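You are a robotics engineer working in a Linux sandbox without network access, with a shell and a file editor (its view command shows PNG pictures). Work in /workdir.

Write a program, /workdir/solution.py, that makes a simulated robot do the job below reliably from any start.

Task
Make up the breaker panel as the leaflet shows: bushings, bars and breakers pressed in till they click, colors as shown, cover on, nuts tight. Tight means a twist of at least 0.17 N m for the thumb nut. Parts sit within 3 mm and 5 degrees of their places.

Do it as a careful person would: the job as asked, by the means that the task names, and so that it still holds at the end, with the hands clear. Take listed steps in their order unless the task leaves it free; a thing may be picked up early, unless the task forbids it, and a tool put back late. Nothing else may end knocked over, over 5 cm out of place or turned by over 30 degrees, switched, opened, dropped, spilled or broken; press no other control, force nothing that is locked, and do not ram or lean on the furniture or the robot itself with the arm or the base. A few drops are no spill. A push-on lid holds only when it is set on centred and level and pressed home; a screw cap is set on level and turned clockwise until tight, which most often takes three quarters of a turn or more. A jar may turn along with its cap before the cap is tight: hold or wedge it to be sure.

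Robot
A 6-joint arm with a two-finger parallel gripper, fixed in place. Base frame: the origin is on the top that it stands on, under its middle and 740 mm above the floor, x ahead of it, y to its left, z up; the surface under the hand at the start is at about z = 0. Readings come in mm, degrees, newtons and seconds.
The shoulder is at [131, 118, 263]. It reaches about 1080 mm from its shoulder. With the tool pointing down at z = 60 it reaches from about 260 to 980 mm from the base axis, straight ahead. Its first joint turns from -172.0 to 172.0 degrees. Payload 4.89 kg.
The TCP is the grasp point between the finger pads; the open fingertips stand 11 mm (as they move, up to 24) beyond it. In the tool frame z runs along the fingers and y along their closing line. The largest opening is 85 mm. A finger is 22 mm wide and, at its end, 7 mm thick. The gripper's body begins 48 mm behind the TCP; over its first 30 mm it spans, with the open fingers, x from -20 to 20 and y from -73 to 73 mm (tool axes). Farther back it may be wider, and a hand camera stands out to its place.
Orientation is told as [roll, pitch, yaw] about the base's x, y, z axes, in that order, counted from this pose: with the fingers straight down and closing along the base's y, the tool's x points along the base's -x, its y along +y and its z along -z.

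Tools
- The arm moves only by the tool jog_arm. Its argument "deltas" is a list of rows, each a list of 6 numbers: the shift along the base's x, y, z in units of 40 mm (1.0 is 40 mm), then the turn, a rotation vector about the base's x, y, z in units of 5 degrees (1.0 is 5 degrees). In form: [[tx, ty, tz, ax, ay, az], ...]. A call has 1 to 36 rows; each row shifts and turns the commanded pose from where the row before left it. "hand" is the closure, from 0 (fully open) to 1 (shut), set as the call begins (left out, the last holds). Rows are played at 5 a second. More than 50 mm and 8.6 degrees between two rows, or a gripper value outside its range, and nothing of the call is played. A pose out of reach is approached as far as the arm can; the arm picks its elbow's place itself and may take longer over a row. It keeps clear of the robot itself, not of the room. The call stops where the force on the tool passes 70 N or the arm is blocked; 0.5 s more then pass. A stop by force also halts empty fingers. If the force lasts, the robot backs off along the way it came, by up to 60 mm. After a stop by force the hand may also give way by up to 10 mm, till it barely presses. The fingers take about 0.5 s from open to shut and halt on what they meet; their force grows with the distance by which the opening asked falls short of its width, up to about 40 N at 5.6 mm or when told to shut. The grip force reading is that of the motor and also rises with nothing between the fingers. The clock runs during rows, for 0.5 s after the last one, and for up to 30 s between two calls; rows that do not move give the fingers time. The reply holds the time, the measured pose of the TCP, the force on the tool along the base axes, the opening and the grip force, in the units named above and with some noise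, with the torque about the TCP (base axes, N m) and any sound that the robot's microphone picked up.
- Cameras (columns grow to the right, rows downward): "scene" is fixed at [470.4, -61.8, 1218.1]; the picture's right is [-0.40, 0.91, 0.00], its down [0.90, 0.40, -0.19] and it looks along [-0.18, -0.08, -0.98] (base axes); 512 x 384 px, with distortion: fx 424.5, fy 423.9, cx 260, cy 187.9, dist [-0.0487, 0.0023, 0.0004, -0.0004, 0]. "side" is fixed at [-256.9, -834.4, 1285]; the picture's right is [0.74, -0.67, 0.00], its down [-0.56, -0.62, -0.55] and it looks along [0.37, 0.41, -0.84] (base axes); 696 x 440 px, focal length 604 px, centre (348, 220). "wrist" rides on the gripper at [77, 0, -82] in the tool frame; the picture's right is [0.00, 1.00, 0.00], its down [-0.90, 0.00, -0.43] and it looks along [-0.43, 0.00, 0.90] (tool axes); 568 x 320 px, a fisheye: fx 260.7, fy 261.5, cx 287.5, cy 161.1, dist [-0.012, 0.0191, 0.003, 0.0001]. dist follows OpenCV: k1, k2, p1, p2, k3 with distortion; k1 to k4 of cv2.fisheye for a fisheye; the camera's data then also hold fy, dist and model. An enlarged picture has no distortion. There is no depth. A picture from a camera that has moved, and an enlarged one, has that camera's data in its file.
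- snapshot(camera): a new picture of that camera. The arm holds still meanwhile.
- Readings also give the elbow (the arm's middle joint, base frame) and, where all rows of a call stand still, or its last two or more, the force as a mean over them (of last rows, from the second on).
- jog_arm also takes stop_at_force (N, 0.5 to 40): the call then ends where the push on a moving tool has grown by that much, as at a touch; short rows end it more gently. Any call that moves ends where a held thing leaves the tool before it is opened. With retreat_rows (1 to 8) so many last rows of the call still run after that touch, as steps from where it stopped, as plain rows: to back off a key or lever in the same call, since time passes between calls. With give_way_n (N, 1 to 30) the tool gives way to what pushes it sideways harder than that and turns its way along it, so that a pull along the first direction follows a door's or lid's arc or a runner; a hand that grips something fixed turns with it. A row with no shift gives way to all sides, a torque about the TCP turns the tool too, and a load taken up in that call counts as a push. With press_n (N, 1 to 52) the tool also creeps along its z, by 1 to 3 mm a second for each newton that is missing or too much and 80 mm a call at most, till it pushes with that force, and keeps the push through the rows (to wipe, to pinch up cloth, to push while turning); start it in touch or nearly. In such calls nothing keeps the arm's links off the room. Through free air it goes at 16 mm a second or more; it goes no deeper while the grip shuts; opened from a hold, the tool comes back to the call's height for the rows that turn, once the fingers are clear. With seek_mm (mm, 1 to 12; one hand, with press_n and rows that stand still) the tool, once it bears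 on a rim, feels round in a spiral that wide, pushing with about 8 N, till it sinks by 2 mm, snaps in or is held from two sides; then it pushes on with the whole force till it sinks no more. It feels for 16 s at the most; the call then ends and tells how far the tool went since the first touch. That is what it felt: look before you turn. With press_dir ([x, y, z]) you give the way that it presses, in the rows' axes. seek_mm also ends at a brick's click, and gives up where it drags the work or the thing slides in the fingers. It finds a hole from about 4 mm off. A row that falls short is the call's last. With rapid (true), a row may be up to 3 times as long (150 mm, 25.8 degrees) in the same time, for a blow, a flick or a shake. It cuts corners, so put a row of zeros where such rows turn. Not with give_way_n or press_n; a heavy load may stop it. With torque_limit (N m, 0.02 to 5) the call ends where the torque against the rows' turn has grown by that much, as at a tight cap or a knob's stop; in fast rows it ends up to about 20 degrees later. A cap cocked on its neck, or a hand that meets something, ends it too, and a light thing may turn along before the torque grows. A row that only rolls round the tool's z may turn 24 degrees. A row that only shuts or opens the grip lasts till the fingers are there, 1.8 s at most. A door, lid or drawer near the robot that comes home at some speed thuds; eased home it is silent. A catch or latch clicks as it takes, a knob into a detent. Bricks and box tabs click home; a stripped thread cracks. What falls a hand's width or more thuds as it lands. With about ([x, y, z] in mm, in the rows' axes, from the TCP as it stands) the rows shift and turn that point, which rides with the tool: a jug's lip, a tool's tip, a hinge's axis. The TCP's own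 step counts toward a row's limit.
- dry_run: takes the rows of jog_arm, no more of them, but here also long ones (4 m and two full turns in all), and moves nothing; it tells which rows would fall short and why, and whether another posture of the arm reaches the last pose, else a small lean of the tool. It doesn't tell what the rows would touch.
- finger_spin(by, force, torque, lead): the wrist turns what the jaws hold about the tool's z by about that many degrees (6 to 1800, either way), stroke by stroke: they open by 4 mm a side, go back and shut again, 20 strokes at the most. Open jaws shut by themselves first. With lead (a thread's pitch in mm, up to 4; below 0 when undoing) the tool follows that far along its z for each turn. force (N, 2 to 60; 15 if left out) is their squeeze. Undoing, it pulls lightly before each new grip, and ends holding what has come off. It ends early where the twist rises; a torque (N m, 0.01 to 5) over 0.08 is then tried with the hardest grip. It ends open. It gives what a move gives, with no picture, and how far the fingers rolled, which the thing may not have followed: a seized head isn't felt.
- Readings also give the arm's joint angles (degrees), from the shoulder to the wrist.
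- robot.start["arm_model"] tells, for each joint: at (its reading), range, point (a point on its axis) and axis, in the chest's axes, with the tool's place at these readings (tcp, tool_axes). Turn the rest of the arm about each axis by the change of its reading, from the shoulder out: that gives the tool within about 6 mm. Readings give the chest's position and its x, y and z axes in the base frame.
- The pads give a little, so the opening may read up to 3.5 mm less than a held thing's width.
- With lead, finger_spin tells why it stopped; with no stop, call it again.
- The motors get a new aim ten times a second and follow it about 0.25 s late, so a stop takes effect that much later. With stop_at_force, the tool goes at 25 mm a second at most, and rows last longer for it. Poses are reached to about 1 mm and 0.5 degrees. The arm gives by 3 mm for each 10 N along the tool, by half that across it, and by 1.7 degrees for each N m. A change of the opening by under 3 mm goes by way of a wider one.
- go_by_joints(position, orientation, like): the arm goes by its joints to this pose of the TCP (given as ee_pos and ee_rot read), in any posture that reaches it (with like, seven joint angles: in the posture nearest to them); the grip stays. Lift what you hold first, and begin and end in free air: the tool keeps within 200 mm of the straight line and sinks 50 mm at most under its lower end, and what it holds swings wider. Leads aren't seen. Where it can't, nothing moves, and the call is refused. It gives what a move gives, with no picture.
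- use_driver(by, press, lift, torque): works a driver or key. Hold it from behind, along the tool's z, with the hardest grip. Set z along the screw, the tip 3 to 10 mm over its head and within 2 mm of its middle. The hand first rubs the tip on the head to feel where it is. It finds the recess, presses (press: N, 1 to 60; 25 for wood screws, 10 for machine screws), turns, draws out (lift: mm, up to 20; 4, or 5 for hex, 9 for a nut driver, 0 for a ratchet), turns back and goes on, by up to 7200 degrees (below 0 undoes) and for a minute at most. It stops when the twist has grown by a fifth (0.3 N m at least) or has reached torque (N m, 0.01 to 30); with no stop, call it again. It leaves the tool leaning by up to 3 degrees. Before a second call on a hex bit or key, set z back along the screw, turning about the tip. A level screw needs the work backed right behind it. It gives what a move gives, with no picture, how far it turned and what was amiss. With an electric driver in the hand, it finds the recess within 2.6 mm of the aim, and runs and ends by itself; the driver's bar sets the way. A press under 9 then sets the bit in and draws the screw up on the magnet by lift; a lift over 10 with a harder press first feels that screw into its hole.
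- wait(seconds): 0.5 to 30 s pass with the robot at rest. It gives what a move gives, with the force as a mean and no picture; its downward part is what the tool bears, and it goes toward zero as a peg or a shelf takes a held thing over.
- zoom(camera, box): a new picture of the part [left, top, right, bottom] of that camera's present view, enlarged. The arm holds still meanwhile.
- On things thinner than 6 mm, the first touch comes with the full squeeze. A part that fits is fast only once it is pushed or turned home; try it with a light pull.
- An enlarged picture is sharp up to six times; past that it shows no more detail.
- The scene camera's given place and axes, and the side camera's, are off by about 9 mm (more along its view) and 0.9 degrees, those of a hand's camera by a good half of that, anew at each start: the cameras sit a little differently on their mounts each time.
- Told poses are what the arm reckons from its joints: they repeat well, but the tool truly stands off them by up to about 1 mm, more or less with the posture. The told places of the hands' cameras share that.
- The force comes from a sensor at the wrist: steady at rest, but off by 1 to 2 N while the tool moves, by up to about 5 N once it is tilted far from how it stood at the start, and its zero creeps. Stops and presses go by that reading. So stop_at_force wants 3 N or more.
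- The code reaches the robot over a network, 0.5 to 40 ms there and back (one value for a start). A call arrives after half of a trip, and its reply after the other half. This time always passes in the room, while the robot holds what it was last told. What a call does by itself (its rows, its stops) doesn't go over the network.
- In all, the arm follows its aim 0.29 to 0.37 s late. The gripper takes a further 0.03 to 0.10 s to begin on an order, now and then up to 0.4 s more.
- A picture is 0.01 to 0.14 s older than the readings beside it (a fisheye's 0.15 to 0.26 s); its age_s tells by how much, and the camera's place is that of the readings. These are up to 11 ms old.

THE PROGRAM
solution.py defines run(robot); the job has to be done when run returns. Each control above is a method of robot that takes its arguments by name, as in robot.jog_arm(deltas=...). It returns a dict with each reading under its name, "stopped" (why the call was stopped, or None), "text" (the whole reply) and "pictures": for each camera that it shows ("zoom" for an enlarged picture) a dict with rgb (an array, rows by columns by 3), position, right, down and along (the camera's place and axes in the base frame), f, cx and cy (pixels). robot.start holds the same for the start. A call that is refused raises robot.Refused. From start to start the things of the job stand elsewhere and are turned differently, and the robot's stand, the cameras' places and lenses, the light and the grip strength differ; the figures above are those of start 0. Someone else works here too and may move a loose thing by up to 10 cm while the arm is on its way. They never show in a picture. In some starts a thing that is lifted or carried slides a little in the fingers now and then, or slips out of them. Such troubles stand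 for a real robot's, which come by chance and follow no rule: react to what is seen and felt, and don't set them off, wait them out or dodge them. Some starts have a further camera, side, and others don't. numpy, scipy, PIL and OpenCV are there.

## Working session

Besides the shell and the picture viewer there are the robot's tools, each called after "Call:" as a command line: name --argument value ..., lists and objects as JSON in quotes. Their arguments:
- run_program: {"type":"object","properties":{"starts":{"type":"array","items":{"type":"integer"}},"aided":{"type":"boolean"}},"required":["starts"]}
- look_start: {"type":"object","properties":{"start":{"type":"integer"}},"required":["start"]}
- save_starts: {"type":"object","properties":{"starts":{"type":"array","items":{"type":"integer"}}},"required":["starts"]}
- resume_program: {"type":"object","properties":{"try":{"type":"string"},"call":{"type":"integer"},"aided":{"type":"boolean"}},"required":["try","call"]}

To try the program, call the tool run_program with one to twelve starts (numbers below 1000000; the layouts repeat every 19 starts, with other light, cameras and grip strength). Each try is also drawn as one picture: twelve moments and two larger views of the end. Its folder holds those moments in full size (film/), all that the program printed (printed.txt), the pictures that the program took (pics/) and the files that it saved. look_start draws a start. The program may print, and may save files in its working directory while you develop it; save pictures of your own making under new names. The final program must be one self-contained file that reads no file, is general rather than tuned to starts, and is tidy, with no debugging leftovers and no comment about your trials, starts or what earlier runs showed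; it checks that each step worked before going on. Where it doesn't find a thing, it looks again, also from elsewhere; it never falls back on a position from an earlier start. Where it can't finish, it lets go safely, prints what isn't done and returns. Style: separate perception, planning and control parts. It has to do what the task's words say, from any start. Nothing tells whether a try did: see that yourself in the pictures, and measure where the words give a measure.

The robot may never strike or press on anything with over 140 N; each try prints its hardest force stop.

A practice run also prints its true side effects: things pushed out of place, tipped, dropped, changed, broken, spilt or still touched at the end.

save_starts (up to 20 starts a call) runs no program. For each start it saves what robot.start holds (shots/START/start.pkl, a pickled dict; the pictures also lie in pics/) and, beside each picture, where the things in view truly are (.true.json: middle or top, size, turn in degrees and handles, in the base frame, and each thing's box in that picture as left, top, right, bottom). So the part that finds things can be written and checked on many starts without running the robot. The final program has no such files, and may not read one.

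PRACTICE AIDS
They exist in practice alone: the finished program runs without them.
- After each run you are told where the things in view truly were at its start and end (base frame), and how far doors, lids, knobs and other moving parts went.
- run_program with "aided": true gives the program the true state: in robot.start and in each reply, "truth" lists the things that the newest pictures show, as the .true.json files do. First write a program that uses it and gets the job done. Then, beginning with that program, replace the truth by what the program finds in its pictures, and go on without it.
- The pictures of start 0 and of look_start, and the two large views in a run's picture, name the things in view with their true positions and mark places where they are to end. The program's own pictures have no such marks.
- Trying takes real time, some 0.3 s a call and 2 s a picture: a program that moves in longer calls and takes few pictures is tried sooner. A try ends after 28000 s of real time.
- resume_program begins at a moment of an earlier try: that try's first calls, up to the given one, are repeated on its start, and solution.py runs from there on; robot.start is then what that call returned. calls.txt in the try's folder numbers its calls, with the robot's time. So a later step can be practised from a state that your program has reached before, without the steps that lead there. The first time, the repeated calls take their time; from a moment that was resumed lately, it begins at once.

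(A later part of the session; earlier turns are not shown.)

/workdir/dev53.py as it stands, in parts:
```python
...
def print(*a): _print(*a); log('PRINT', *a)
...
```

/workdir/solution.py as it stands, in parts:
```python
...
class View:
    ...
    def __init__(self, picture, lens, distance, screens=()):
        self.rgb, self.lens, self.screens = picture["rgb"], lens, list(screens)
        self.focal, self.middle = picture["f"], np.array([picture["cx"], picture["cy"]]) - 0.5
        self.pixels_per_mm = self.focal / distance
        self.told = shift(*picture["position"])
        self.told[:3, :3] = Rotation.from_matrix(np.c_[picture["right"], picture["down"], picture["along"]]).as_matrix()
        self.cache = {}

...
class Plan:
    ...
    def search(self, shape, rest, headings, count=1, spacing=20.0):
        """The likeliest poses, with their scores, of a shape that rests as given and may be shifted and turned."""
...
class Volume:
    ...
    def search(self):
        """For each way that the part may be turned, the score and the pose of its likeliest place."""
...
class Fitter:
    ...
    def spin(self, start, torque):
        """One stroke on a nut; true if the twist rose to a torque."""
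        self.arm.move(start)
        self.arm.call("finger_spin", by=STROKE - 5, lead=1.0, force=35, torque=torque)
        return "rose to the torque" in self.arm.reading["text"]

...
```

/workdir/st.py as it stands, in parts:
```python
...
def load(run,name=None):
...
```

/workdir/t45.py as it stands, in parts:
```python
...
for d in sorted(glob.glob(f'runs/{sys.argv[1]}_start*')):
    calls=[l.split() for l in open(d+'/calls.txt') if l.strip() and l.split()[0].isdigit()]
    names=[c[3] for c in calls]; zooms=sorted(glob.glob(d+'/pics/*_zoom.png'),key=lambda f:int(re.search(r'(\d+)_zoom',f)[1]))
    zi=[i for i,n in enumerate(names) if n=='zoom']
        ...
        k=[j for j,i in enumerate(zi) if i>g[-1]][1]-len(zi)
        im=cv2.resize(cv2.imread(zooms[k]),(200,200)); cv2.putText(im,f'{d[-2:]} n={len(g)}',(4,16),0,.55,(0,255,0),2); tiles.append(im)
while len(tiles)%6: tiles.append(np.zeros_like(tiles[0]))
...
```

Call:
run_program --starts '[75,76,77,78,79,80,81,82,83,84,85,86]'

```text
start 75: the program ran to its end; ended at 2247 s after 1215 calls; force stops 0; side effects: none; picture: runs/039_start75/film.png
truly, at the start (base frame, mm): panel cover middle [249.0, 224.0, 12.0], turned -99.0 degrees; feeder bushing middle [560.0, 256.0, 11.0], turned -110.0 degrees; cable bushing middle [501.0, 237.0, 11.0], turned -113.0 degrees; cable bushing middle [453.0, 191.0, 11.0], turned -91.0 degrees; cable bushing middle [414.0, 118.0, 11.0], turned -80.0 degrees; cable bushing middle [451.0, 69.0, 11.0], turned -104.0 degrees; neutral bar middle [100.0, -331.0, 11.0], turned -83.0 degrees; ground bar middle [78.0, -570.0, 11.0], turned -123.0 degrees; main breaker middle [427.0, -417.0, 37.0], turned -90.0 degrees; red breaker middle [482.0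, -632.0, 37.0], turned -114.0 degrees; yellow breaker middle [273.0, -411.0, 37.0], turned -84.0 degrees; blue breaker middle [262.0, -671.0, 37.0], turned -91.0 degrees; white breaker middle [279.0, -529.0, 37.0], turned -85.0 degrees; yellow breaker middle [260.0, -602.0, 37.0], turned -90.0 degrees; green breaker middle [305.0, -480.0, 37.0], turned -89.0 degrees; blue breaker middle [535.0, -458.0, 37.0], turned -107.0 degrees
truly, at the end (base frame, mm): panel cover middle [301.0, -190.0, 97.0], turned -90.0 degrees; feeder bushing middle [368.0, -75.0, 24.0], turned -42.0 degrees; cable bushing middle [368.0, -256.0, 24.0], turned 172.0 degrees; cable bushing middle [368.0, -314.0, 24.0], turned -6.0 degrees; cable bushing middle [368.0, -198.0, 24.0], turned -124.0 degrees; cable bushing middle [368.0, -140.0, 24.0], turned -149.0 degrees; neutral bar middle [225.0, -118.0, 32.0], turned -90.0 degrees; ground bar middle [225.0, -262.0, 32.0], turned -90.0 degrees; main breaker middle [294.0, -76.0, 64.0], turned -90.0 degrees; red breaker middle [294.0, -126.0, 64.0], turned -90.0 degrees; yellow breaker middle [294.0, -164.0, 64.0], turned -90.0 degrees; blue breaker middle [294.0, -291.0, 64.0], turned -90.0 degrees; white breaker middle [294.0, -215.0, 64.0], turned -90.0 degrees; yellow breaker middle [294.0, -317.0, 64.0], turned -90.0 degrees; green breaker middle [294.0, -266.0, 64.0], turned -90.0 degrees; blue breaker middle [294.0, -190.0, 64.0], turned -90.0 degrees
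cable bushing in hole 4: the fingers missed the cable bushing
cable bushing in hole 4: the cable bushing slipped out of the fingers
green breaker in slot 9: the green breaker slipped out of the fingers
green breaker in slot 9: the green breaker slipped out of the fingers
The panel is made up.

start 76: the program ran to its end; ended at 1715 s after 1015 calls; force stops 0; side effects: none; picture: runs/039_start76/film.png
truly, at the start (base frame, mm): panel cover middle [243.0, 210.0, 12.0], turned -86.0 degrees; feeder bushing middle [527.0, 199.0, 11.0], turned -98.0 degrees; cable bushing middle [398.0, 165.0, 11.0], turned -105.0 degrees; cable bushing middle [395.0, 221.0, 11.0], turned -85.0 degrees; cable bushing middle [456.0, 119.0, 11.0], turned -109.0 degrees; cable bushing middle [395.0, 66.0, 11.0], turned -109.0 degrees; neutral bar middle [111.0, -336.0, 11.0], turned -63.0 degrees; ground bar middle [116.0, -581.0, 11.0], turned -126.0 degrees; main breaker middle [422.0, -430.0, 37.0], turned -90.0 degrees; red breaker middle [537.0, -542.0, 37.0], turned -56.0 degrees; yellow breaker middle [264.0, -422.0, 37.0], turned -90.0 degrees; blue breaker middle [292.0, -690.0, 37.0], turned -98.0 degrees; white breaker middle [308.0, -521.0, 37.0], turned -91.0 degrees; yellow breaker middle [355.0, -629.0, 37.0], turned -113.0 degrees; green breaker middle [277.0, -474.0, 37.0], turned -89.0 degrees; blue breaker middle [426.0, -507.0, 37.0], turned -88.0 degrees
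truly, at the end (base frame, mm): panel cover middle [299.0, -191.0, 97.0], turned -90.0 degrees; feeder bushing middle [368.0, -75.0, 24.0], turned -91.0 degrees; cable bushing middle [368.0, -256.0, 24.0], turned -165.0 degrees; cable bushing middle [368.0, -314.0, 24.0], turned -158.0 degrees; cable bushing middle [368.0, -198.0, 24.0], turned -155.0 degrees; cable bushing middle [368.0, -140.0, 24.0], turned -139.0 degrees; neutral bar middle [225.0, -118.0, 32.0], turned -90.0 degrees; ground bar middle [225.0, -262.0, 32.0], turned -90.0 degrees; main breaker middle [294.0, -76.0, 64.0], turned -90.0 degrees; red breaker middle [294.0, -126.0, 64.0], turned -90.0 degrees; yellow breaker middle [294.0, -165.0, 64.0], turned -90.0 degrees; blue breaker middle [294.0, -292.0, 64.0], turned -90.0 degrees; white breaker middle [294.0, -215.0, 64.0], turned -90.0 degrees; yellow breaker middle [294.0, -317.0, 64.0], turned -90.0 degrees; green breaker middle [294.0, -266.0, 64.0], turned -90.0 degrees; blue breaker middle [294.0, -190.0, 64.0], turned -90.0 degrees
blue breaker in slot 10: the blue breaker slipped out of the fingers
thumb nut on the left stud: the thumb nut slipped out of the fingers
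thumb nut on the right stud: the thumb nut slipped out of the fingers
The panel is made up.

start 77: the program ran to its end; ended at 1418 s after 789 calls; force stops 0; side effects: none; picture: runs/039_start77/film.png
truly, at the start (base frame, mm): panel cover middle [271.0, 233.0, 12.0], turned -88.0 degrees; feeder bushing middle [512.0, 204.0, 11.0], turned -120.0 degrees; cable bushing middle [433.0, 271.0, 11.0], turned -110.0 degrees; cable bushing middle [477.0, 147.0, 11.0], turned -90.0 degrees; cable bushing middle [554.0, 51.0, 11.0], turned -54.0 degrees; cable bushing middle [325.0, 29.0, 11.0], turned -68.0 degrees; neutral bar middle [123.0, -360.0, 11.0], turned -94.0 degrees; ground bar middle [179.0, -611.0, 11.0], turned -82.0 degrees; main breaker middle [384.0, -418.0, 37.0], turned -90.0 degrees; red breaker middle [425.0, -659.0, 37.0], turned -68.0 degrees; yellow breaker middle [285.0, -413.0, 37.0], turned -88.0 degrees; blue breaker middle [278.0, -639.0, 37.0], turned -107.0 degrees; white breaker middle [299.0, -534.0, 37.0], turned -96.0 degrees; yellow breaker middle [285.0, -587.0, 37.0], turned -90.0 degrees; green breaker middle [262.0, -473.0, 37.0], turned -89.0 degrees; blue breaker middle [506.0, -481.0, 37.0], turned -97.0 degrees
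truly, at the end (base frame, mm): panel cover middle [301.0, -190.0, 97.0], turned -90.0 degrees; feeder bushing middle [368.0, -75.0, 24.0], turned -98.0 degrees; cable bushing middle [368.0, -198.0, 24.0], turned 175.0 degrees; cable bushing middle [368.0, -140.0, 24.0], turned -135.0 degrees; cable bushing middle [368.0, -256.0, 24.0], turned -142.0 degrees; neutral bar middle [225.0, -118.0, 32.0], turned -90.0 degrees; ground bar middle [225.0, -262.0, 32.0], turned -90.0 degrees; main breaker middle [294.0, -76.0, 64.0], turned -90.0 degrees; red breaker middle [294.0, -126.0, 64.0], turned -90.0 degrees; yellow breaker middle [294.0, -164.0, 64.0], turned -90.0 degrees; blue breaker middle [294.0, -291.0, 64.0], turned -90.0 degrees; white breaker middle [294.0, -215.0, 64.0], turned -90.0 degrees; yellow breaker middle [294.0, -317.0, 64.0], turned -90.0 degrees; green breaker middle [294.0, -266.0, 64.0], turned -90.0 degrees; blue breaker middle [294.0, -190.0, 64.0], turned -90.0 degrees; yellow breaker middle [294.0, -241.0, 64.0], turned -90.0 degrees
The panel is made up.

start 78: the program ran to its end; ended at 1235 s after 763 calls; force stops 0; side effects: none; picture: runs/039_start78/film.png
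truly, at the start (base frame, mm): panel cover middle [271.0, 182.0, 12.0], turned -90.0 degrees; feeder bushing middle [514.0, 252.0, 11.0], turned -107.0 degrees; cable bushing middle [430.0, 271.0, 11.0], turned -73.0 degrees; cable bushing middle [490.0, 181.0, 11.0], turned -100.0 degrees; cable bushing middle [505.0, -31.0, 11.0], turned -104.0 degrees; cable bushing middle [461.0, 64.0, 11.0], turned -75.0 degrees; neutral bar middle [121.0, -357.0, 11.0], turned -91.0 degrees; ground bar middle [185.0, -627.0, 11.0], turned -95.0 degrees; main breaker middle [382.0, -443.0, 37.0], turned -93.0 degrees; red breaker middle [467.0, -631.0, 37.0], turned -119.0 degrees; yellow breaker middle [287.0, -402.0, 37.0], turned -87.0 degrees; blue breaker middle [304.0, -651.0, 37.0], turned -80.0 degrees; white breaker middle [295.0, -523.0, 37.0], turned -91.0 degrees; yellow breaker middle [278.0, -584.0, 37.0], turned -91.0 degrees; green breaker middle [282.0, -472.0, 37.0], turned -92.0 degrees; blue breaker middle [423.0, -510.0, 37.0], turned -81.0 degrees
truly, at the end (base frame, mm): panel cover middle [300.0, -190.0, 97.0], turned -90.0 degrees; feeder bushing middle [368.0, -75.0, 24.0], turned -175.0 degrees; cable bushing middle [368.0, -314.0, 24.0], turned -162.0 degrees; cable bushing middle [368.0, -256.0, 24.0], turned -161.0 degrees; cable bushing middle [368.0, -140.0, 24.0], turned -180.0 degrees; cable bushing middle [368.0, -198.0, 24.0], turned -120.0 degrees; neutral bar middle [225.0, -118.0, 32.0], turned -90.0 degrees; ground bar middle [225.0, -262.0, 32.0], turned -90.0 degrees; main breaker middle [294.0, -76.0, 64.0], turned -90.0 degrees; red breaker middle [294.0, -127.0, 64.0], turned -90.0 degrees; yellow breaker middle [294.0,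 -165.0, 64.0], turned -90.0 degrees; blue breaker middle [294.0, -292.0, 64.0], turned -90.0 degrees; white breaker middle [294.0, -215.0, 64.0], turned -90.0 degrees; yellow breaker middle [294.0, -317.0, 64.0], turned -90.0 degrees; green breaker middle [294.0, -266.0, 64.0], turned -90.0 degrees; blue breaker middle [294.0, -190.0, 64.0], turned -90.0 degrees
The panel is made up.

start 79: the program ran to its end; ended at 1392 s after 859 calls; force stops 0; side effects: none; picture: runs/039_start79/film.png
truly, at the start (base frame, mm): panel cover middle [269.0, 210.0, 12.0], turned -89.0 degrees; feeder bushing middle [516.0, 145.0, 11.0], turned -58.0 degrees; cable bushing middle [516.0, 234.0, 11.0], turned -113.0 degrees; cable bushing middle [521.0, 86.0, 11.0], turned -79.0 degrees; cable bushing middle [459.0, 137.0, 11.0], turned -82.0 degrees; cable bushing middle [440.0, 9.0, 11.0], turned -55.0 degrees; neutral bar middle [151.0, -409.0, 11.0], turned -65.0 degrees; ground bar middle [159.0, -566.0, 11.0], turned -51.0 degrees; main breaker middle [392.0, -430.0, 37.0], turned -91.0 degrees; red breaker middle [461.0, -634.0, 37.0], turned -79.0 degrees; yellow breaker middle [277.0, -425.0, 37.0], turned -90.0 degrees; blue breaker middle [296.0, -657.0, 37.0], turned -102.0 degrees; white breaker middle [275.0, -525.0, 37.0], turned -106.0 degrees; yellow breaker middle [294.0, -577.0, 37.0], turned -93.0 degrees; green breaker middle [285.0, -474.0, 37.0], turned -90.0 degrees; blue breaker middle [379.0, -500.0, 37.0], turned -88.0 degrees
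truly, at the end (base frame, mm): panel cover middle [300.0, -190.0, 97.0], turned -90.0 degrees; feeder bushing middle [368.0, -75.0, 24.0], turned 18.0 degrees; cable bushing middle [368.0, -314.0, 24.0], turned 173.0 degrees; cable bushing middle [368.0, -198.0, 24.0], turned -124.0 degrees; neutral bar middle [225.0, -118.0, 32.0], turned -90.0 degrees; ground bar middle [225.0, -262.0, 32.0], turned -90.0 degrees; main breaker middle [294.0, -76.0, 64.0], turned -90.0 degrees; red breaker middle [294.0, -126.0, 64.0], turned -90.0 degrees; yellow breaker middle [294.0, -164.0, 64.0], turned -90.0 degrees; blue breaker middle [294.0, -291.0, 64.0], turned -90.0 degrees; white breaker middle [294.0, -215.0, 64.0], turned -90.0 degrees; yellow breaker middle [294.0, -241.0, 64.0], turned -90.0 degrees; green breaker middle [294.0, -266.0, 64.0], turned -90.0 degrees; blue breaker middle [294.0, -190.0, 64.0], turned -90.0 degrees; yellow breaker middle [294.0, -317.0, 64.0], turned -90.0 degrees; thumb nut middle [294.0, -37.0, 95.0], turned 141.0 degrees
feeder bushing in hole 1: the fingers missed the feeder bushing
The panel is made up.

start 80: the program ran to its end; ended at 1596 s after 880 calls; force stops 0; side effects: none; picture: runs/039_start80/film.png
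truly, at the start (base frame, mm): panel cover middle [277.0, 227.0, 12.0], turned -86.0 degrees; feeder bushing middle [501.0, 291.0, 11.0], turned -52.0 degrees; cable bushing middle [511.0, 193.0, 11.0], turned -102.0 degrees; cable bushing middle [433.0, 174.0, 11.0], turned -102.0 degrees; cable bushing middle [448.0, 105.0, 11.0], turned -65.0 degrees; cable bushing middle [425.0, 18.0, 11.0], turned -123.0 degrees; neutral bar middle [67.0, -376.0, 11.0], turned -94.0 degrees; ground bar middle [147.0, -548.0, 11.0], turned -61.0 degrees; main breaker middle [383.0, -415.0, 37.0], turned -91.0 degrees; red breaker middle [474.0, -652.0, 37.0], turned -119.0 degrees; yellow breaker middle [269.0, -425.0, 37.0], turned -91.0 degrees; blue breaker middle [338.0, -685.0, 37.0], turned -117.0 degrees; white breaker middle [304.0, -532.0, 37.0], turned -89.0 degrees; yellow breaker middle [300.0, -599.0, 37.0], turned -114.0 degrees; green breaker middle [269.0, -487.0, 37.0], turned -95.0 degrees; blue breaker middle [509.0, -419.0, 37.0], turned -94.0 degrees
truly, at the end (base frame, mm): panel cover middle [300.0, -189.0, 97.0], turned -90.0 degrees; feeder bushing middle [368.0, -75.0, 24.0], turned -60.0 degrees; cable bushing middle [368.0, -314.0, 24.0], turned -176.0 degrees; cable bushing middle [368.0, -256.0, 24.0], turned -163.0 degrees; cable bushing middle [368.0, -198.0, 24.0], turned -96.0 degrees; cable bushing middle [368.0, -140.0, 24.0], turned -153.0 degrees; neutral bar middle [225.0, -118.0, 32.0], turned -90.0 degrees; ground bar middle [225.0, -262.0, 32.0], turned -90.0 degrees; main breaker middle [294.0, -76.0, 64.0], turned -90.0 degrees; red breaker middle [294.0, -126.0, 64.0], turned -90.0 degrees; yellow breaker middle [294.0, -164.0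, 64.0], turned -90.0 degrees; blue breaker middle [294.0, -291.0, 64.0], turned -90.0 degrees; white breaker middle [294.0, -215.0, 64.0], turned -90.0 degrees; yellow breaker middle [294.0, -241.0, 64.0], turned -90.0 degrees; green breaker middle [294.0, -266.0, 64.0], turned -90.0 degrees; blue breaker middle [294.0, -190.0, 64.0], turned -90.0 degrees
main breaker in slot 1: the fingers missed the main breaker
The panel is made up.

start 81: the program ran to its end; ended at 1409 s after 811 calls; force stops 0; side effects: none; picture: runs/039_start81/film.png
truly, at the start (base frame, mm): panel cover middle [288.0, 198.0, 12.0], turned -85.0 degrees; feeder bushing middle [500.0, 276.0, 11.0], turned -118.0 degrees; cable bushing middle [497.0, 122.0, 11.0], turned -69.0 degrees; cable bushing middle [455.0, 193.0, 11.0], turned -88.0 degrees; cable bushing middle [571.0, 65.0, 11.0], turned -69.0 degrees; cable bushing middle [456.0, 41.0, 11.0], turned -57.0 degrees; neutral bar middle [105.0, -398.0, 11.0], turned -64.0 degrees; ground bar middle [179.0, -568.0, 11.0], turned -121.0 degrees; main breaker middle [383.0, -438.0, 37.0], turned -95.0 degrees; red breaker middle [508.0, -538.0, 37.0], turned -65.0 degrees; yellow breaker middle [284.0, -415.0, 37.0], turned -70.0 degrees; blue breaker middle [342.0, -684.0, 37.0], turned -66.0 degrees; white breaker middle [297.0, -518.0, 37.0], turned -90.0 degrees; yellow breaker middle [288.0, -595.0, 37.0], turned -85.0 degrees; green breaker middle [285.0, -474.0, 37.0], turned -90.0 degrees; blue breaker middle [406.0, -508.0, 37.0], turned -93.0 degrees
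truly, at the end (base frame, mm): panel cover middle [299.0, -191.0, 97.0], turned -90.0 degrees; feeder bushing middle [368.0, -75.0, 24.0], turned -141.0 degrees; cable bushing middle [368.0, -198.0, 24.0], turned -130.0 degrees; cable bushing middle [368.0, -256.0, 24.0], turned -133.0 degrees; neutral bar middle [225.0, -118.0, 32.0], turned -90.0 degrees; ground bar middle [225.0, -262.0, 32.0], turned -90.0 degrees; main breaker middle [294.0, -76.0, 64.0], turned -90.0 degrees; red breaker middle [294.0, -127.0, 64.0], turned -90.0 degrees; yellow breaker middle [294.0, -165.0, 64.0], turned -90.0 degrees; blue breaker middle [294.0, -292.0, 64.0], turned -90.0 degrees; white breaker middle [294.0, -215.0, 64.0], turned -90.0 degrees; yellow breaker middle [294.0, -317.0, 64.0], turned -90.0 degrees; green breaker middle [294.0, -266.0, 64.0], turned -89.0 degrees; blue breaker middle [294.0, -190.0, 64.0], turned -90.0 degrees; yellow breaker middle [294.0, -241.0, 64.0], turned -90.0 degrees; thumb nut middle [294.0, -343.0, 95.0], turned 143.0 degrees
The panel is made up.

start 82: the program ran to its end; ended at 1583 s after 917 calls; force stops 0; side effects: none; picture: runs/039_start82/film.png
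truly, at the start (base frame, mm): panel cover middle [276.0, 226.0, 12.0], turned -96.0 degrees; feeder bushing middle [536.0, 239.0, 11.0], turned -126.0 degrees; cable bushing middle [439.0, 258.0, 11.0], turned -100.0 degrees; cable bushing middle [501.0, 88.0, 11.0], turned -109.0 degrees; cable bushing middle [508.0, 33.0, 11.0], turned -85.0 degrees; cable bushing middle [445.0, 32.0, 11.0], turned -97.0 degrees; neutral bar middle [110.0, -387.0, 11.0], turned -104.0 degrees; ground bar middle [123.0, -555.0, 11.0], turned -126.0 degrees; main breaker middle [425.0, -405.0, 37.0], turned -82.0 degrees; red breaker middle [462.0, -649.0, 37.0], turned -114.0 degrees; yellow breaker middle [292.0, -427.0, 37.0], turned -96.0 degrees; blue breaker middle [312.0, -667.0, 37.0], turned -108.0 degrees; white breaker middle [296.0, -537.0, 37.0], turned -86.0 degrees; yellow breaker middle [284.0, -593.0, 37.0], turned -110.0 degrees; green breaker middle [269.0, -476.0, 37.0], turned -87.0 degrees; blue breaker middle [420.0, -473.0, 37.0], turned -101.0 degrees
truly, at the end (base frame, mm): panel cover middle [300.0, -191.0, 97.0], turned -90.0 degrees; feeder bushing middle [368.0, -75.0, 24.0], turned -149.0 degrees; cable bushing middle [368.0, -314.0, 24.0], turned -174.0 degrees; cable bushing middle [368.0, -256.0, 24.0], turned -169.0 degrees; cable bushing middle [368.0, -198.0, 24.0], turned -130.0 degrees; cable bushing middle [368.0, -140.0, 24.0], turned -128.0 degrees; neutral bar middle [225.0, -118.0, 32.0], turned -90.0 degrees; ground bar middle [225.0, -262.0, 32.0], turned -90.0 degrees; main breaker middle [294.0, -76.0, 64.0], turned -90.0 degrees; red breaker middle [294.0, -127.0, 64.0], turned -90.0 degrees; yellow breaker middle [294.0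, -165.0, 64.0], turned -90.0 degrees; blue breaker middle [294.0, -292.0, 64.0], turned -90.0 degrees; white breaker middle [294.0, -215.0, 64.0], turned -89.0 degrees; yellow breaker middle [294.0, -317.0, 64.0], turned -90.0 degrees; green breaker middle [294.0, -266.0, 64.0], turned -89.0 degrees; blue breaker middle [294.0, -190.0, 64.0], turned -90.0 degrees
yellow breaker in slot 11: the yellow breaker slipped out of the fingers
thumb nut on the left stud: the thumb nut slipped out of the fingers
The panel is made up.

start 83: the program ran to its end; ended at 1345 s after 777 calls; force stops 0; side effects: none; picture: runs/039_start83/film.png
truly, at the start (base frame, mm): panel cover middle [289.0, 208.0, 12.0], turned -93.0 degrees; feeder bushing middle [499.0, 255.0, 11.0], turned -101.0 degrees; cable bushing middle [439.0, 225.0, 11.0], turned -116.0 degrees; cable bushing middle [497.0, 86.0, 11.0], turned -74.0 degrees; cable bushing middle [468.0, 138.0, 11.0], turned -79.0 degrees; cable bushing middle [441.0, 71.0, 11.0], turned -113.0 degrees; neutral bar middle [117.0, -351.0, 11.0], turned -58.0 degrees; ground bar middle [106.0, -592.0, 11.0], turned -78.0 degrees; main breaker middle [412.0, -433.0, 37.0], turned -70.0 degrees; red breaker middle [387.0, -660.0, 37.0], turned -95.0 degrees; yellow breaker middle [269.0, -411.0, 37.0], turned -104.0 degrees; blue breaker middle [263.0, -664.0, 37.0], turned -91.0 degrees; white breaker middle [269.0, -535.0, 37.0], turned -90.0 degrees; yellow breaker middle [294.0, -595.0, 37.0], turned -99.0 degrees; green breaker middle [303.0, -475.0, 37.0], turned -75.0 degrees; blue breaker middle [411.0, -508.0, 37.0], turned -89.0 degrees
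truly, at the end (base frame, mm): panel cover middle [300.0, -190.0, 97.0], turned -90.0 degrees; feeder bushing middle [368.0, -75.0, 24.0], turned -109.0 degrees; cable bushing middle [368.0, -314.0, 24.0], turned 171.0 degrees; cable bushing middle [368.0, -256.0, 24.0], turned -59.0 degrees; cable bushing middle [368.0, -198.0, 24.0], turned -139.0 degrees; neutral bar middle [225.0, -118.0, 32.0], turned -90.0 degrees; ground bar middle [225.0, -262.0, 32.0], turned -90.0 degrees; main breaker middle [294.0, -76.0, 64.0], turned -90.0 degrees; red breaker middle [294.0, -126.0, 64.0], turned -90.0 degrees; yellow breaker middle [294.0, -164.0, 64.0], turned -90.0 degrees; blue breaker middle [294.0, -291.0, 64.0], turned -90.0 degrees; white breaker middle [294.0, -215.0, 64.0], turned -90.0 degrees; yellow breaker middle [294.0, -241.0, 64.0], turned -90.0 degrees; green breaker middle [294.0, -266.0, 64.0], turned -90.0 degrees; blue breaker middle [294.0, -190.0, 64.0], turned -90.0 degrees; yellow breaker middle [294.0, -317.0, 64.0], turned -90.0 degrees
The panel is made up.

start 84: the program ran to its end; ended at 1305 s after 772 calls; force stops 0; side effects: none; picture: runs/039_start84/film.png
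truly, at the start (base frame, mm): panel cover middle [252.0, 229.0, 12.0], turned -82.0 degrees; feeder bushing middle [471.0, 320.0, 11.0], turned -70.0 degrees; cable bushing middle [493.0, 164.0, 11.0], turned -105.0 degrees; cable bushing middle [413.0, 222.0, 11.0], turned -81.0 degrees; cable bushing middle [428.0, 129.0, 11.0], turned -80.0 degrees; cable bushing middle [440.0, 9.0, 11.0], turned -62.0 degrees; neutral bar middle [120.0, -426.0, 11.0], turned -77.0 degrees; ground bar middle [200.0, -586.0, 11.0], turned -92.0 degrees; main breaker middle [452.0, -419.0, 37.0], turned -67.0 degrees; red breaker middle [435.0, -644.0, 37.0], turned -84.0 degrees; yellow breaker middle [308.0, -404.0, 37.0], turned -91.0 degrees; blue breaker middle [261.0, -683.0, 37.0], turned -100.0 degrees; white breaker middle [301.0, -541.0, 37.0], turned -99.0 degrees; yellow breaker middle [312.0, -607.0, 37.0], turned -96.0 degrees; green breaker middle [292.0, -477.0, 37.0], turned -83.0 degrees; blue breaker middle [416.0, -499.0, 37.0], turned -82.0 degrees
truly, at the end (base frame, mm): panel cover middle [300.0, -190.0, 97.0], turned -90.0 degrees; feeder bushing middle [368.0, -75.0, 24.0], turned -93.0 degrees; cable bushing middle [368.0, -314.0, 24.0], turned -179.0 degrees; cable bushing middle [368.0, -256.0, 24.0], turned -156.0 degrees; cable bushing middle [368.0, -198.0, 24.0], turned -139.0 degrees; neutral bar middle [225.0, -118.0, 32.0], turned -90.0 degrees; ground bar middle [225.0, -262.0, 32.0], turned -90.0 degrees; main breaker middle [294.0, -76.0, 64.0], turned -90.0 degrees; red breaker middle [294.0, -127.0, 64.0], turned -90.0 degrees; yellow breaker middle [294.0, -165.0, 64.0], turned -90.0 degrees; blue breaker middle [294.0, -292.0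, 64.0], turned -90.0 degrees; white breaker middle [294.0, -215.0, 64.0], turned -90.0 degrees; yellow breaker middle [294.0, -317.0, 64.0], turned -90.0 degrees; green breaker middle [294.0, -266.0, 64.0], turned -90.0 degrees; blue breaker middle [294.0, -190.0, 64.0], turned -90.0 degrees; yellow breaker middle [294.0, -241.0, 64.0], turned -90.0 degrees
The panel is made up.

start 85: the program ran to its end; ended at 1580 s after 930 calls; force stops 0; side effects: none; picture: runs/039_start85/film.png
truly, at the start (base frame, mm): panel cover middle [264.0, 215.0, 12.0], turned -93.0 degrees; feeder bushing middle [532.0, 228.0, 11.0], turned -57.0 degrees; cable bushing middle [532.0, 161.0, 11.0], turned -91.0 degrees; cable bushing middle [582.0, 50.0, 11.0], turned -62.0 degrees; cable bushing middle [427.0, 123.0, 11.0], turned -78.0 degrees; cable bushing middle [477.0, 43.0, 11.0], turned -100.0 degrees; neutral bar middle [93.0, -378.0, 11.0], turned -97.0 degrees; ground bar middle [106.0, -520.0, 11.0], turned -101.0 degrees; main breaker middle [395.0, -443.0, 37.0], turned -92.0 degrees; red breaker middle [484.0, -644.0, 37.0], turned -86.0 degrees; yellow breaker middle [292.0, -426.0, 37.0], turned -85.0 degrees; blue breaker middle [361.0, -677.0, 37.0], turned -116.0 degrees; white breaker middle [275.0, -540.0, 37.0], turned -87.0 degrees; yellow breaker middle [262.0, -622.0, 37.0], turned -66.0 degrees; green breaker middle [264.0, -480.0, 37.0], turned -93.0 degrees; blue breaker middle [494.0, -496.0, 37.0], turned -72.0 degrees
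truly, at the end (base frame, mm): panel cover middle [300.0, -190.0, 97.0], turned -90.0 degrees; feeder bushing middle [368.0, -75.0, 24.0], turned -106.0 degrees; cable bushing middle [368.0, -198.0, 24.0], turned -138.0 degrees; cable bushing middle [368.0, -140.0, 24.0], turned -114.0 degrees; neutral bar middle [225.0, -118.0, 32.0], turned -90.0 degrees; ground bar middle [225.0, -262.0, 32.0], turned -90.0 degrees; main breaker middle [294.0, -76.0, 64.0], turned -90.0 degrees; red breaker middle [294.0, -127.0, 64.0], turned -90.0 degrees; yellow breaker middle [294.0, -165.0, 64.0], turned -90.0 degrees; blue breaker middle [294.0, -292.0, 64.0], turned -90.0 degrees; white breaker middle [294.0, -215.0, 64.0], turned -90.0 degrees; yellow breaker middle [294.0, -317.0, 64.0], turned -90.0 degrees; green breaker middle [294.0, -266.0, 64.0], turned -90.0 degrees; blue breaker middle [294.0, -190.0, 64.0], turned -90.0 degrees; yellow breaker middle [294.0, -241.0, 64.0], turned -90.0 degrees; thumb nut middle [294.0, -37.0, 95.0], turned -149.0 degrees
feeder bushing in hole 1: the fingers missed the feeder bushing
blue breaker in slot 6: the blue breaker slipped out of the fingers
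green breaker in slot 9: the green breaker slipped out of the fingers
The panel is made up.

start 86: the program ran to its end; ended at 1628 s after 915 calls; force stops 0; side effects: none; picture: runs/039_start86/film.png
truly, at the start (base frame, mm): panel cover middle [276.0, 202.0, 12.0], turned -94.0 degrees; feeder bushing middle [521.0, 271.0, 11.0], turned -88.0 degrees; cable bushing middle [568.0, 162.0, 11.0], turned -91.0 degrees; cable bushing middle [503.0, 108.0, 11.0], turned -97.0 degrees; cable bushing middle [435.0, 87.0, 11.0], turned -93.0 degrees; cable bushing middle [446.0, 0.0, 11.0], turned -65.0 degrees; neutral bar middle [128.0, -396.0, 11.0], turned -90.0 degrees; ground bar middle [100.0, -594.0, 11.0], turned -60.0 degrees; main breaker middle [417.0, -413.0, 37.0], turned -72.0 degrees; red breaker middle [524.0, -508.0, 37.0], turned -85.0 degrees; yellow breaker middle [301.0, -422.0, 37.0], turned -94.0 degrees; blue breaker middle [330.0, -671.0, 37.0], turned -115.0 degrees; white breaker middle [275.0, -522.0, 37.0], turned -96.0 degrees; yellow breaker middle [283.0, -605.0, 37.0], turned -106.0 degrees; green breaker middle [301.0, -469.0, 37.0], turned -87.0 degrees; blue breaker middle [412.0, -488.0, 37.0], turned -96.0 degrees
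truly, at the end (base frame, mm): panel cover middle [299.0, -190.0, 97.0], turned -90.0 degrees; feeder bushing middle [368.0, -75.0, 24.0], turned -97.0 degrees; cable bushing middle [368.0, -314.0, 24.0], turned -165.0 degrees; cable bushing middle [368.0, -256.0, 24.0], turned -157.0 degrees; cable bushing middle [368.0, -198.0, 24.0], turned -137.0 degrees; cable bushing middle [368.0, -140.0, 24.0], turned -95.0 degrees; neutral bar middle [225.0, -118.0, 32.0], turned -90.0 degrees; ground bar middle [225.0, -262.0, 32.0], turned -90.0 degrees; main breaker middle [294.0, -76.0, 64.0], turned -90.0 degrees; red breaker middle [294.0, -126.0, 64.0], turned -90.0 degrees; yellow breaker middle [294.0, -164.0, 64.0], turned -90.0 degrees; blue breaker middle [294.0, -291.0, 64.0], turned -90.0 degrees; white breaker middle [294.0, -215.0, 64.0], turned -90.0 degrees; yellow breaker middle [294.0, -317.0, 64.0], turned -90.0 degrees; green breaker middle [294.0, -266.0, 64.0], turned -90.0 degrees; blue breaker middle [294.0, -190.0, 64.0], turned -90.0 degrees
green breaker in slot 9: the green breaker slipped out of the fingers
The panel is made up.
```

```bash
cd /workdir && cmp solution.py runs/039_start86/solution.py && echo same-as-run && cat > t46.py <<'E'
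import glob,re,cv2,numpy as np,json
tiles=[]
for d in sorted(glob.glob('runs/039_start*')):
    calls=[l.split() for l in open(d+'/calls.txt') if l.strip() and l.split()[0].isdigit()]
    names=[c[3] for c in calls]; zooms=sorted(glob.glob(d+'/pics/*_zoom.png'),key=lambda f:int(re.search(r'(\d+)_zoom',f)[1]))
    zi=[i for i,n in enumerate(names) if n=='zoom']; groups=[]
    for i,n in enumerate(names):
        if n=='finger_spin':
            if groups and i-groups[-1][-1]<=2: groups[-1].append(i)
            else: groups.append([i])
    after=[[j for j,i in enumerate(zi) if i>g[-1]] for g in groups]
    print(d,'spin strokes',[len(g) for g in groups],'slow twists',[(zi[a[0]]-g[-1]-3)//4 for a,g in zip(after,groups)])
    for g,a in zip(groups,after):
        im=cv2.resize(cv2.imread(zooms[a[1]-len(zi)]),(200,200)); cv2.putText(im,f'{d[-2:]} n={len(g)}',(4,16),0,.55,(0,255,0),2); tiles.append(im)
cv2.imwrite('o.png',np.vstack([np.hstack(tiles[i:i+6]) for i in range(0,len(tiles),6)]))
rows=[]
for d in sorted(glob.glob('runs/039_start*')):
    c=json.load(open(d+'/pics/000_scene.json')); best=None
    R=np.array([c['right'],c['down'],c['along']]); f=c.get('f',c.get('fx'))
    def px(p):
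        q=R@(np.array(p,float)-c['position']); return np.array([c['cx']+f*q[0]/q[2],c['cy']+f*q[1]/q[2]])
    for fr in sorted(glob.glob(d+'/film/*.png')):
        im=cv2.imread(fr); k=im.shape[1]/cv2.imread(d+'/pics/000_scene.png').shape[1]
        src=np.float32([px(p)*k for p in ((190,-370,30),(190,-10,30),(420,-10,30),(420,-370,30))])
        w=cv2.warpPerspective(im,cv2.getPerspectiveTransform(src,np.float32([[0,0],[400,0],[400,255],[0,255]])),(400,255),flags=cv2.INTER_CUBIC)
        b=w[165:235].astype(int); red=((b[...,2]>1.6*b[...,1])&(b[...,2]>60)).sum(); blue=((b[...,0]>1.6*b[...,2])&(b[...,0]>50)&(b[...,1]<110)).sum()
        s=red+min(blue,200)
        if best is None or s>best[0]: best=(s,w,fr)
    cv2.putText(best[1],d[-2:]+' '+best[2].split('_')[-1][:-4],(4,16),0,.55,(0,255,0),2); rows.append(best[1])
cv2.imwrite('o2.png',np.vstack([np.hstack(rows[i:i+3]) for i in range(0,12,3)]))
L=[]
for d in sorted(glob.glob('runs/039_start*')):
    zooms=sorted(glob.glob(d+'/pics/*_zoom.png'),key=lambda f:int(re.search(r'(\d+)_zoom',f)[1]))
    im=cv2.resize(cv2.imread(zooms[15]),(330,330)); cv2.putText(im,d[-2:],(4,16),0,.55,(0,160,0),2); L.append(im)
cv2.imwrite('o3.png',np.vstack([np.hstack(L[i:i+4]) for i in range(0,12,4)]))
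E
python t46.py; cat runs/039_start*/printed.txt | grep -c slipped; cat runs/039_start*/printed.txt | grep -c missed; grep -l slipped runs/039_start*/printed.txt | wc -l; grep -l "leant" runs/039_start*/printed.txt | wc -l
```

```text
same-as-run
runs/039_start75 spin strokes [9, 9] slow twists [1, 0]
runs/039_start76 spin strokes [5, 2] slow twists [0, 0]
runs/039_start77 spin strokes [3, 8] slow twists [0, 0]
runs/039_start78 spin strokes [2, 1] slow twists [0, 0]
runs/039_start79 spin strokes [1, 1] slow twists [0, 0]
runs/039_start80 spin strokes [1, 6] slow twists [0, 0]
runs/039_start81 spin strokes [9, 1] slow twists [1, 0]
runs/039_start82 spin strokes [4, 2] slow twists [0, 0]
runs/039_start83 spin strokes [2, 3] slow twists [0, 0]
runs/039_start84 spin strokes [1, 4] slow twists [0, 0]
runs/039_start85 spin strokes [3, 2] slow twists [0, 0]
runs/039_start86 spin strokes [9, 9] slow twists [2, 3]
11
4
5
0
```

View /workdir/o.png

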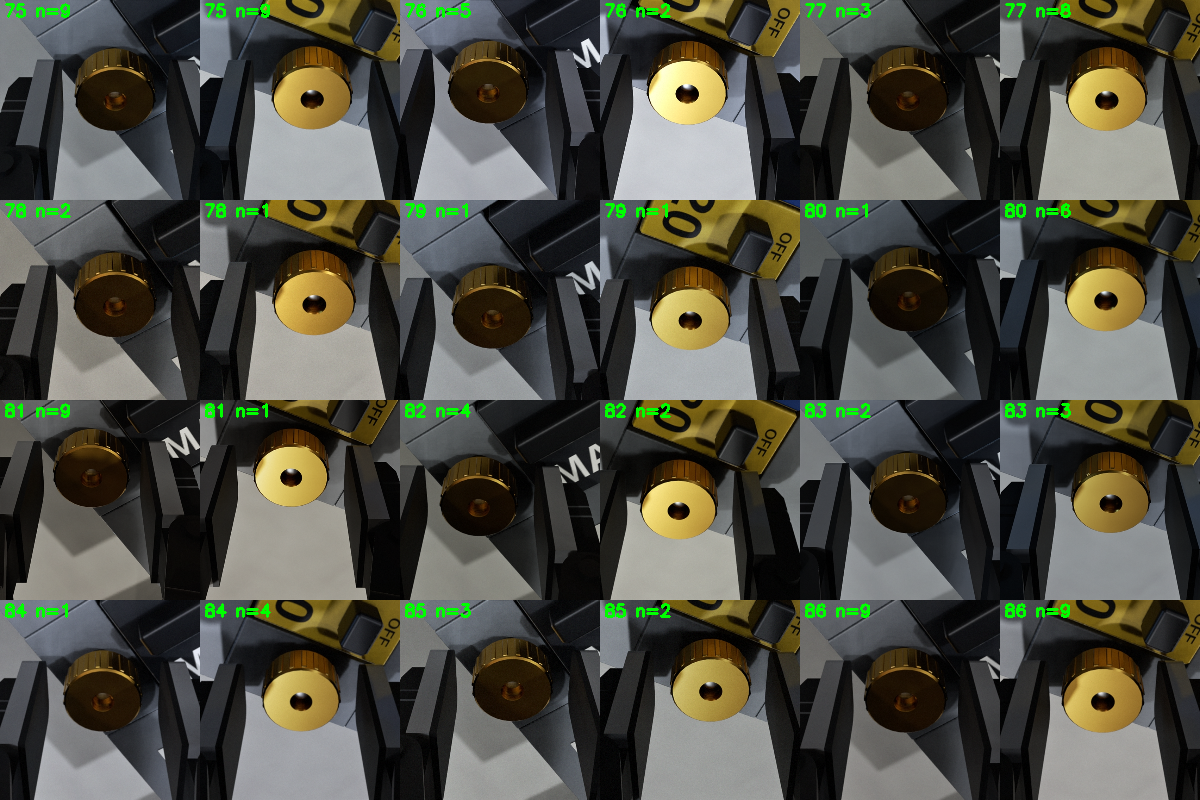

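View /workdir/o2.png

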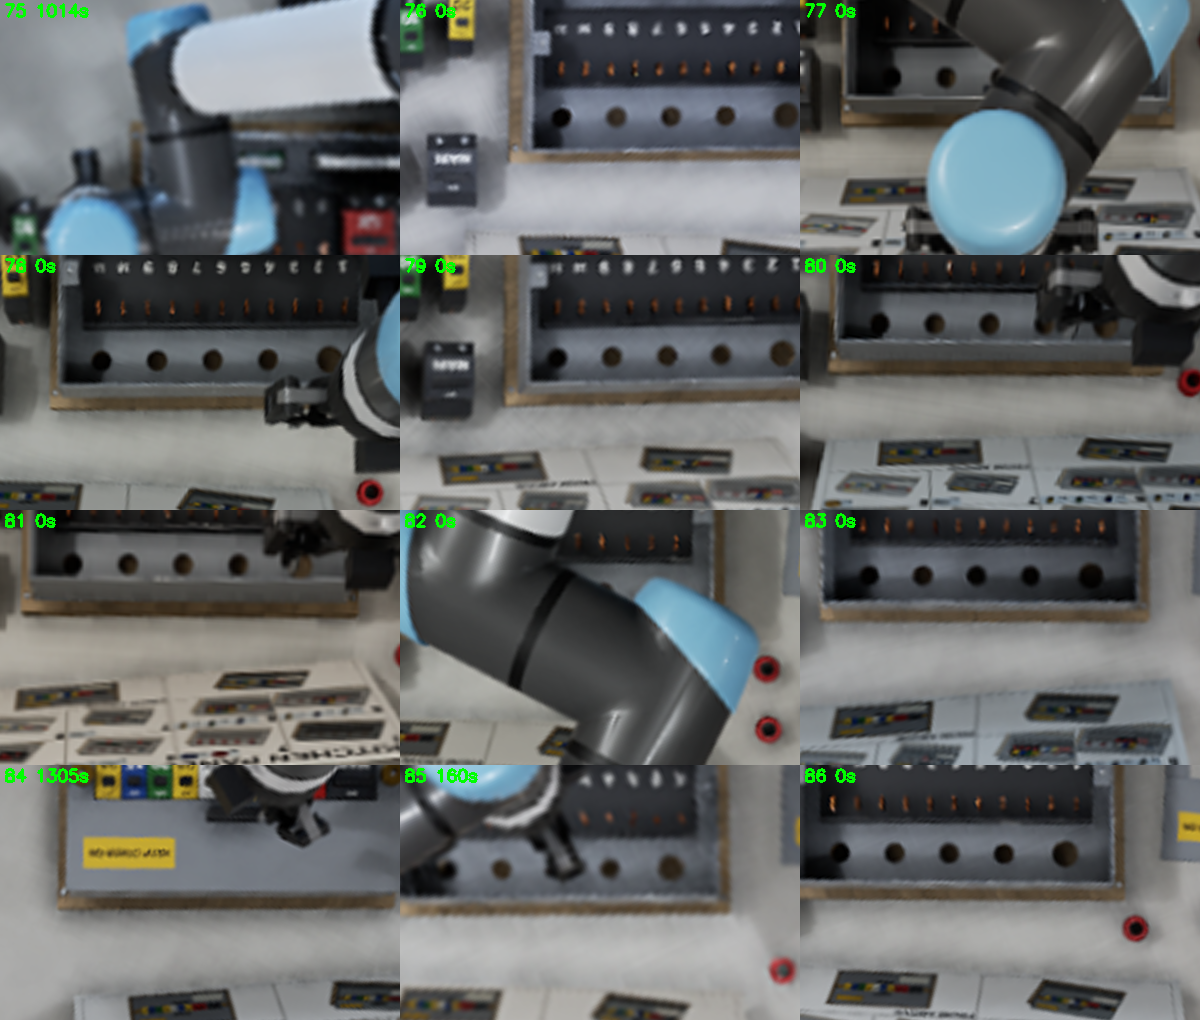

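View /workdir/o3.png

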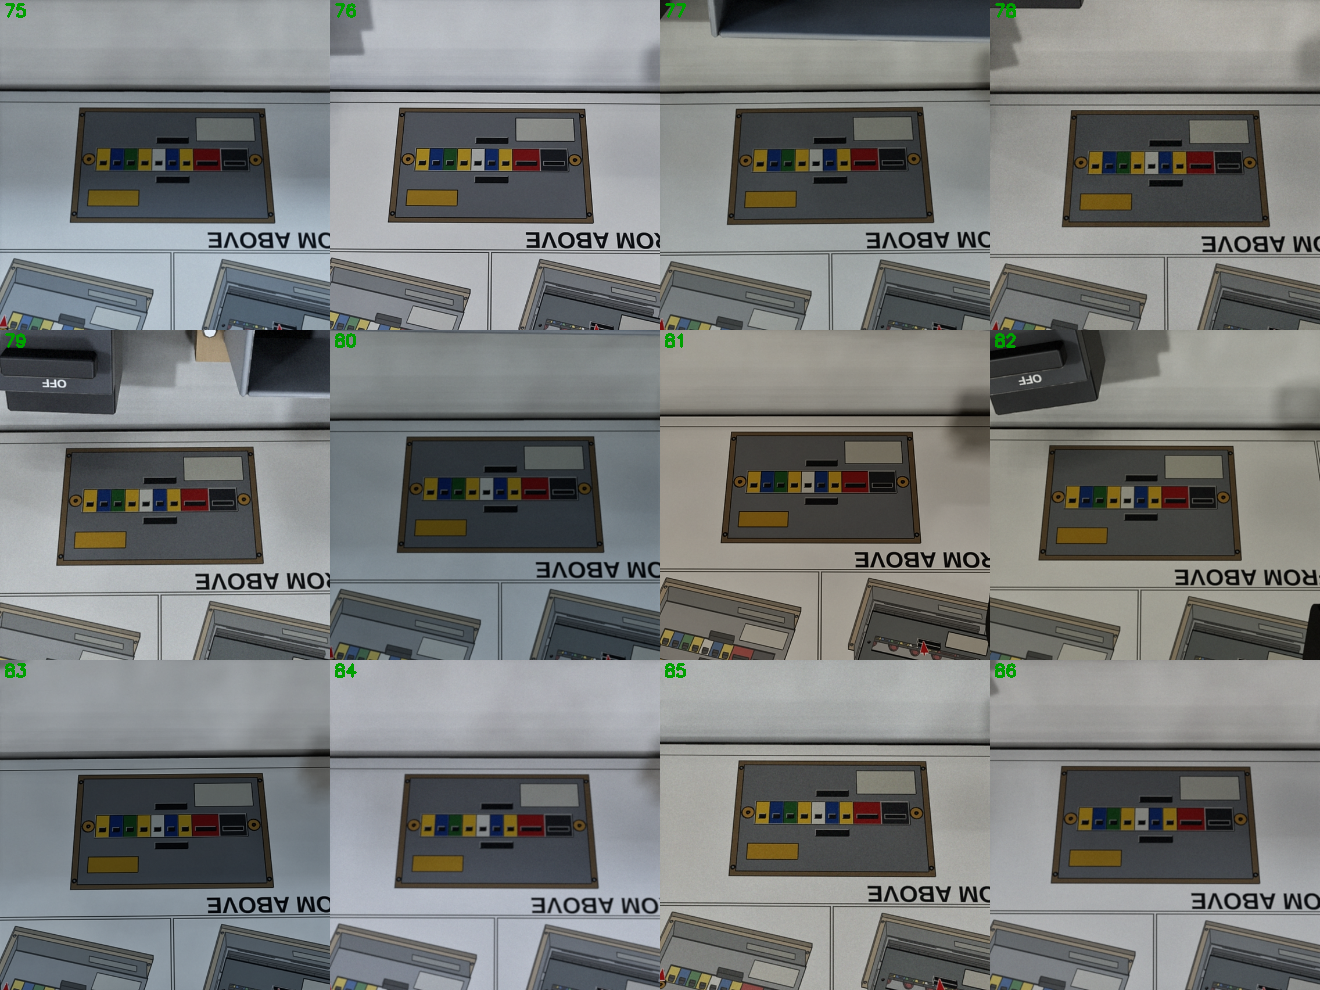

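```bash
cd /workdir && python - <<'E'
import glob,cv2,numpy as np
rows=[]
for n in (77,79,81,83,84,85):
    fr=sorted(glob.glob(f'runs/039_start{n}/film/*.png')); ims=[cv2.imread(f) for f in fr]
    a=ims[-1].astype(int); m=((a[...,2]>140)&(a[...,1]>100)&(a[...,0]<0.45*a[...,1])).astype('u1')
    k,lab,st,cen=cv2.connectedComponentsWithStats(m); cx,cy=cen[1+st[1:,4].argmax()].astype(int)
    row=[]
    for f,im in list(zip(fr,ims))[6:10]:
        c=cv2.resize(cv2.getRectSubPix(im,(160,88),(float(cx+35),float(cy-22))),(320,176),interpolation=cv2.INTER_CUBIC)
        c=np.clip(c*1.35,0,255).astype('u1'); cv2.putText(c,f'{n} '+f.split('_')[-1][:-4],(4,14),0,.5,(0,255,0),1); row.append(c)
    rows.append(np.hstack(row))
cv2.imwrite('o2.png',np.vstack(rows))
E
```

```text
(no output)
```

View /workdir/o2.png

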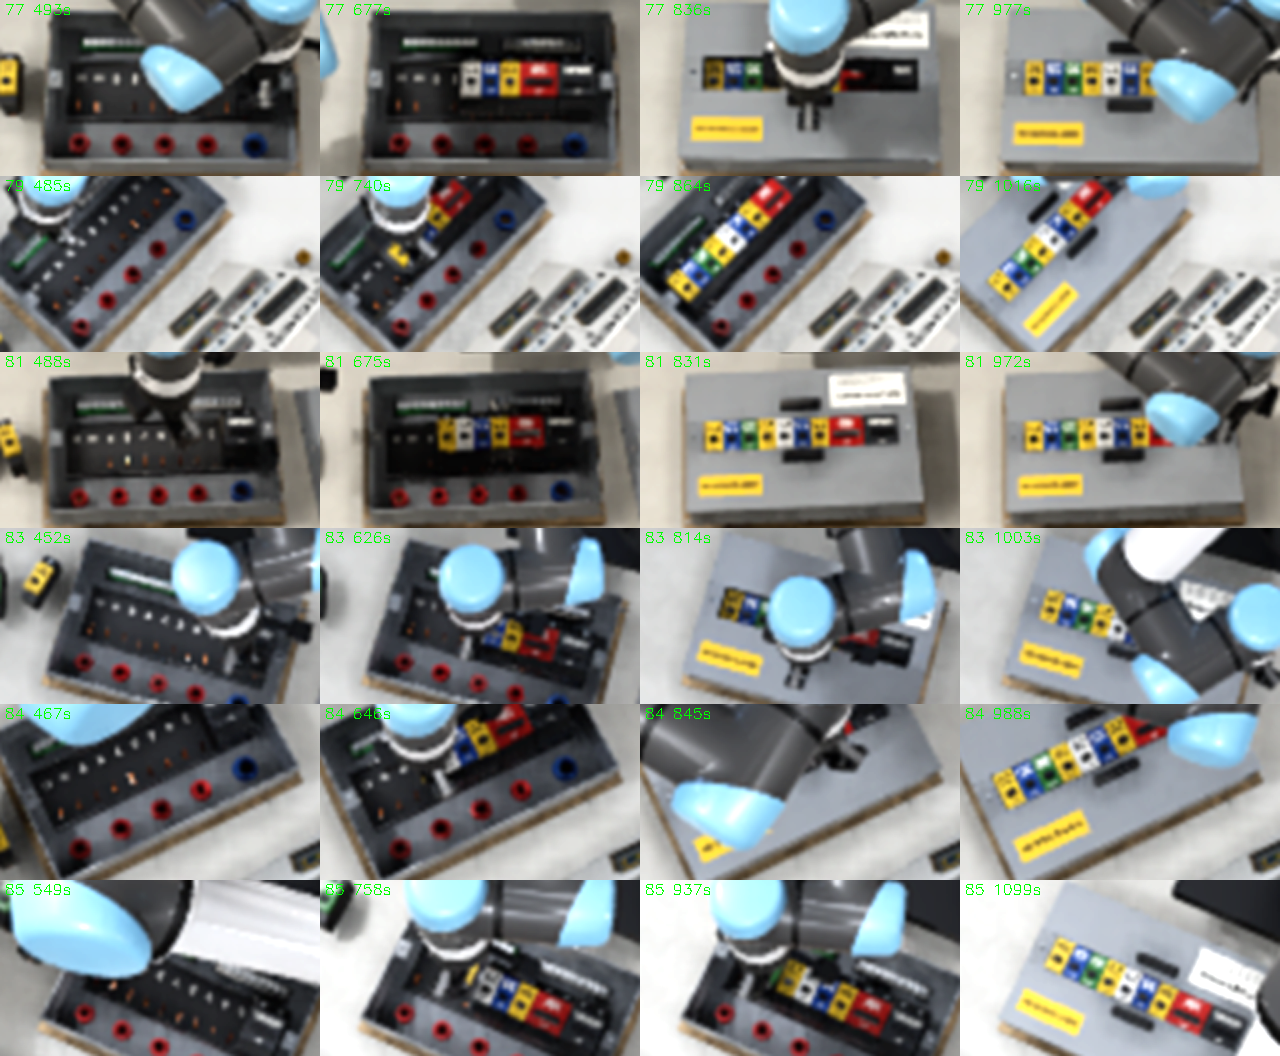

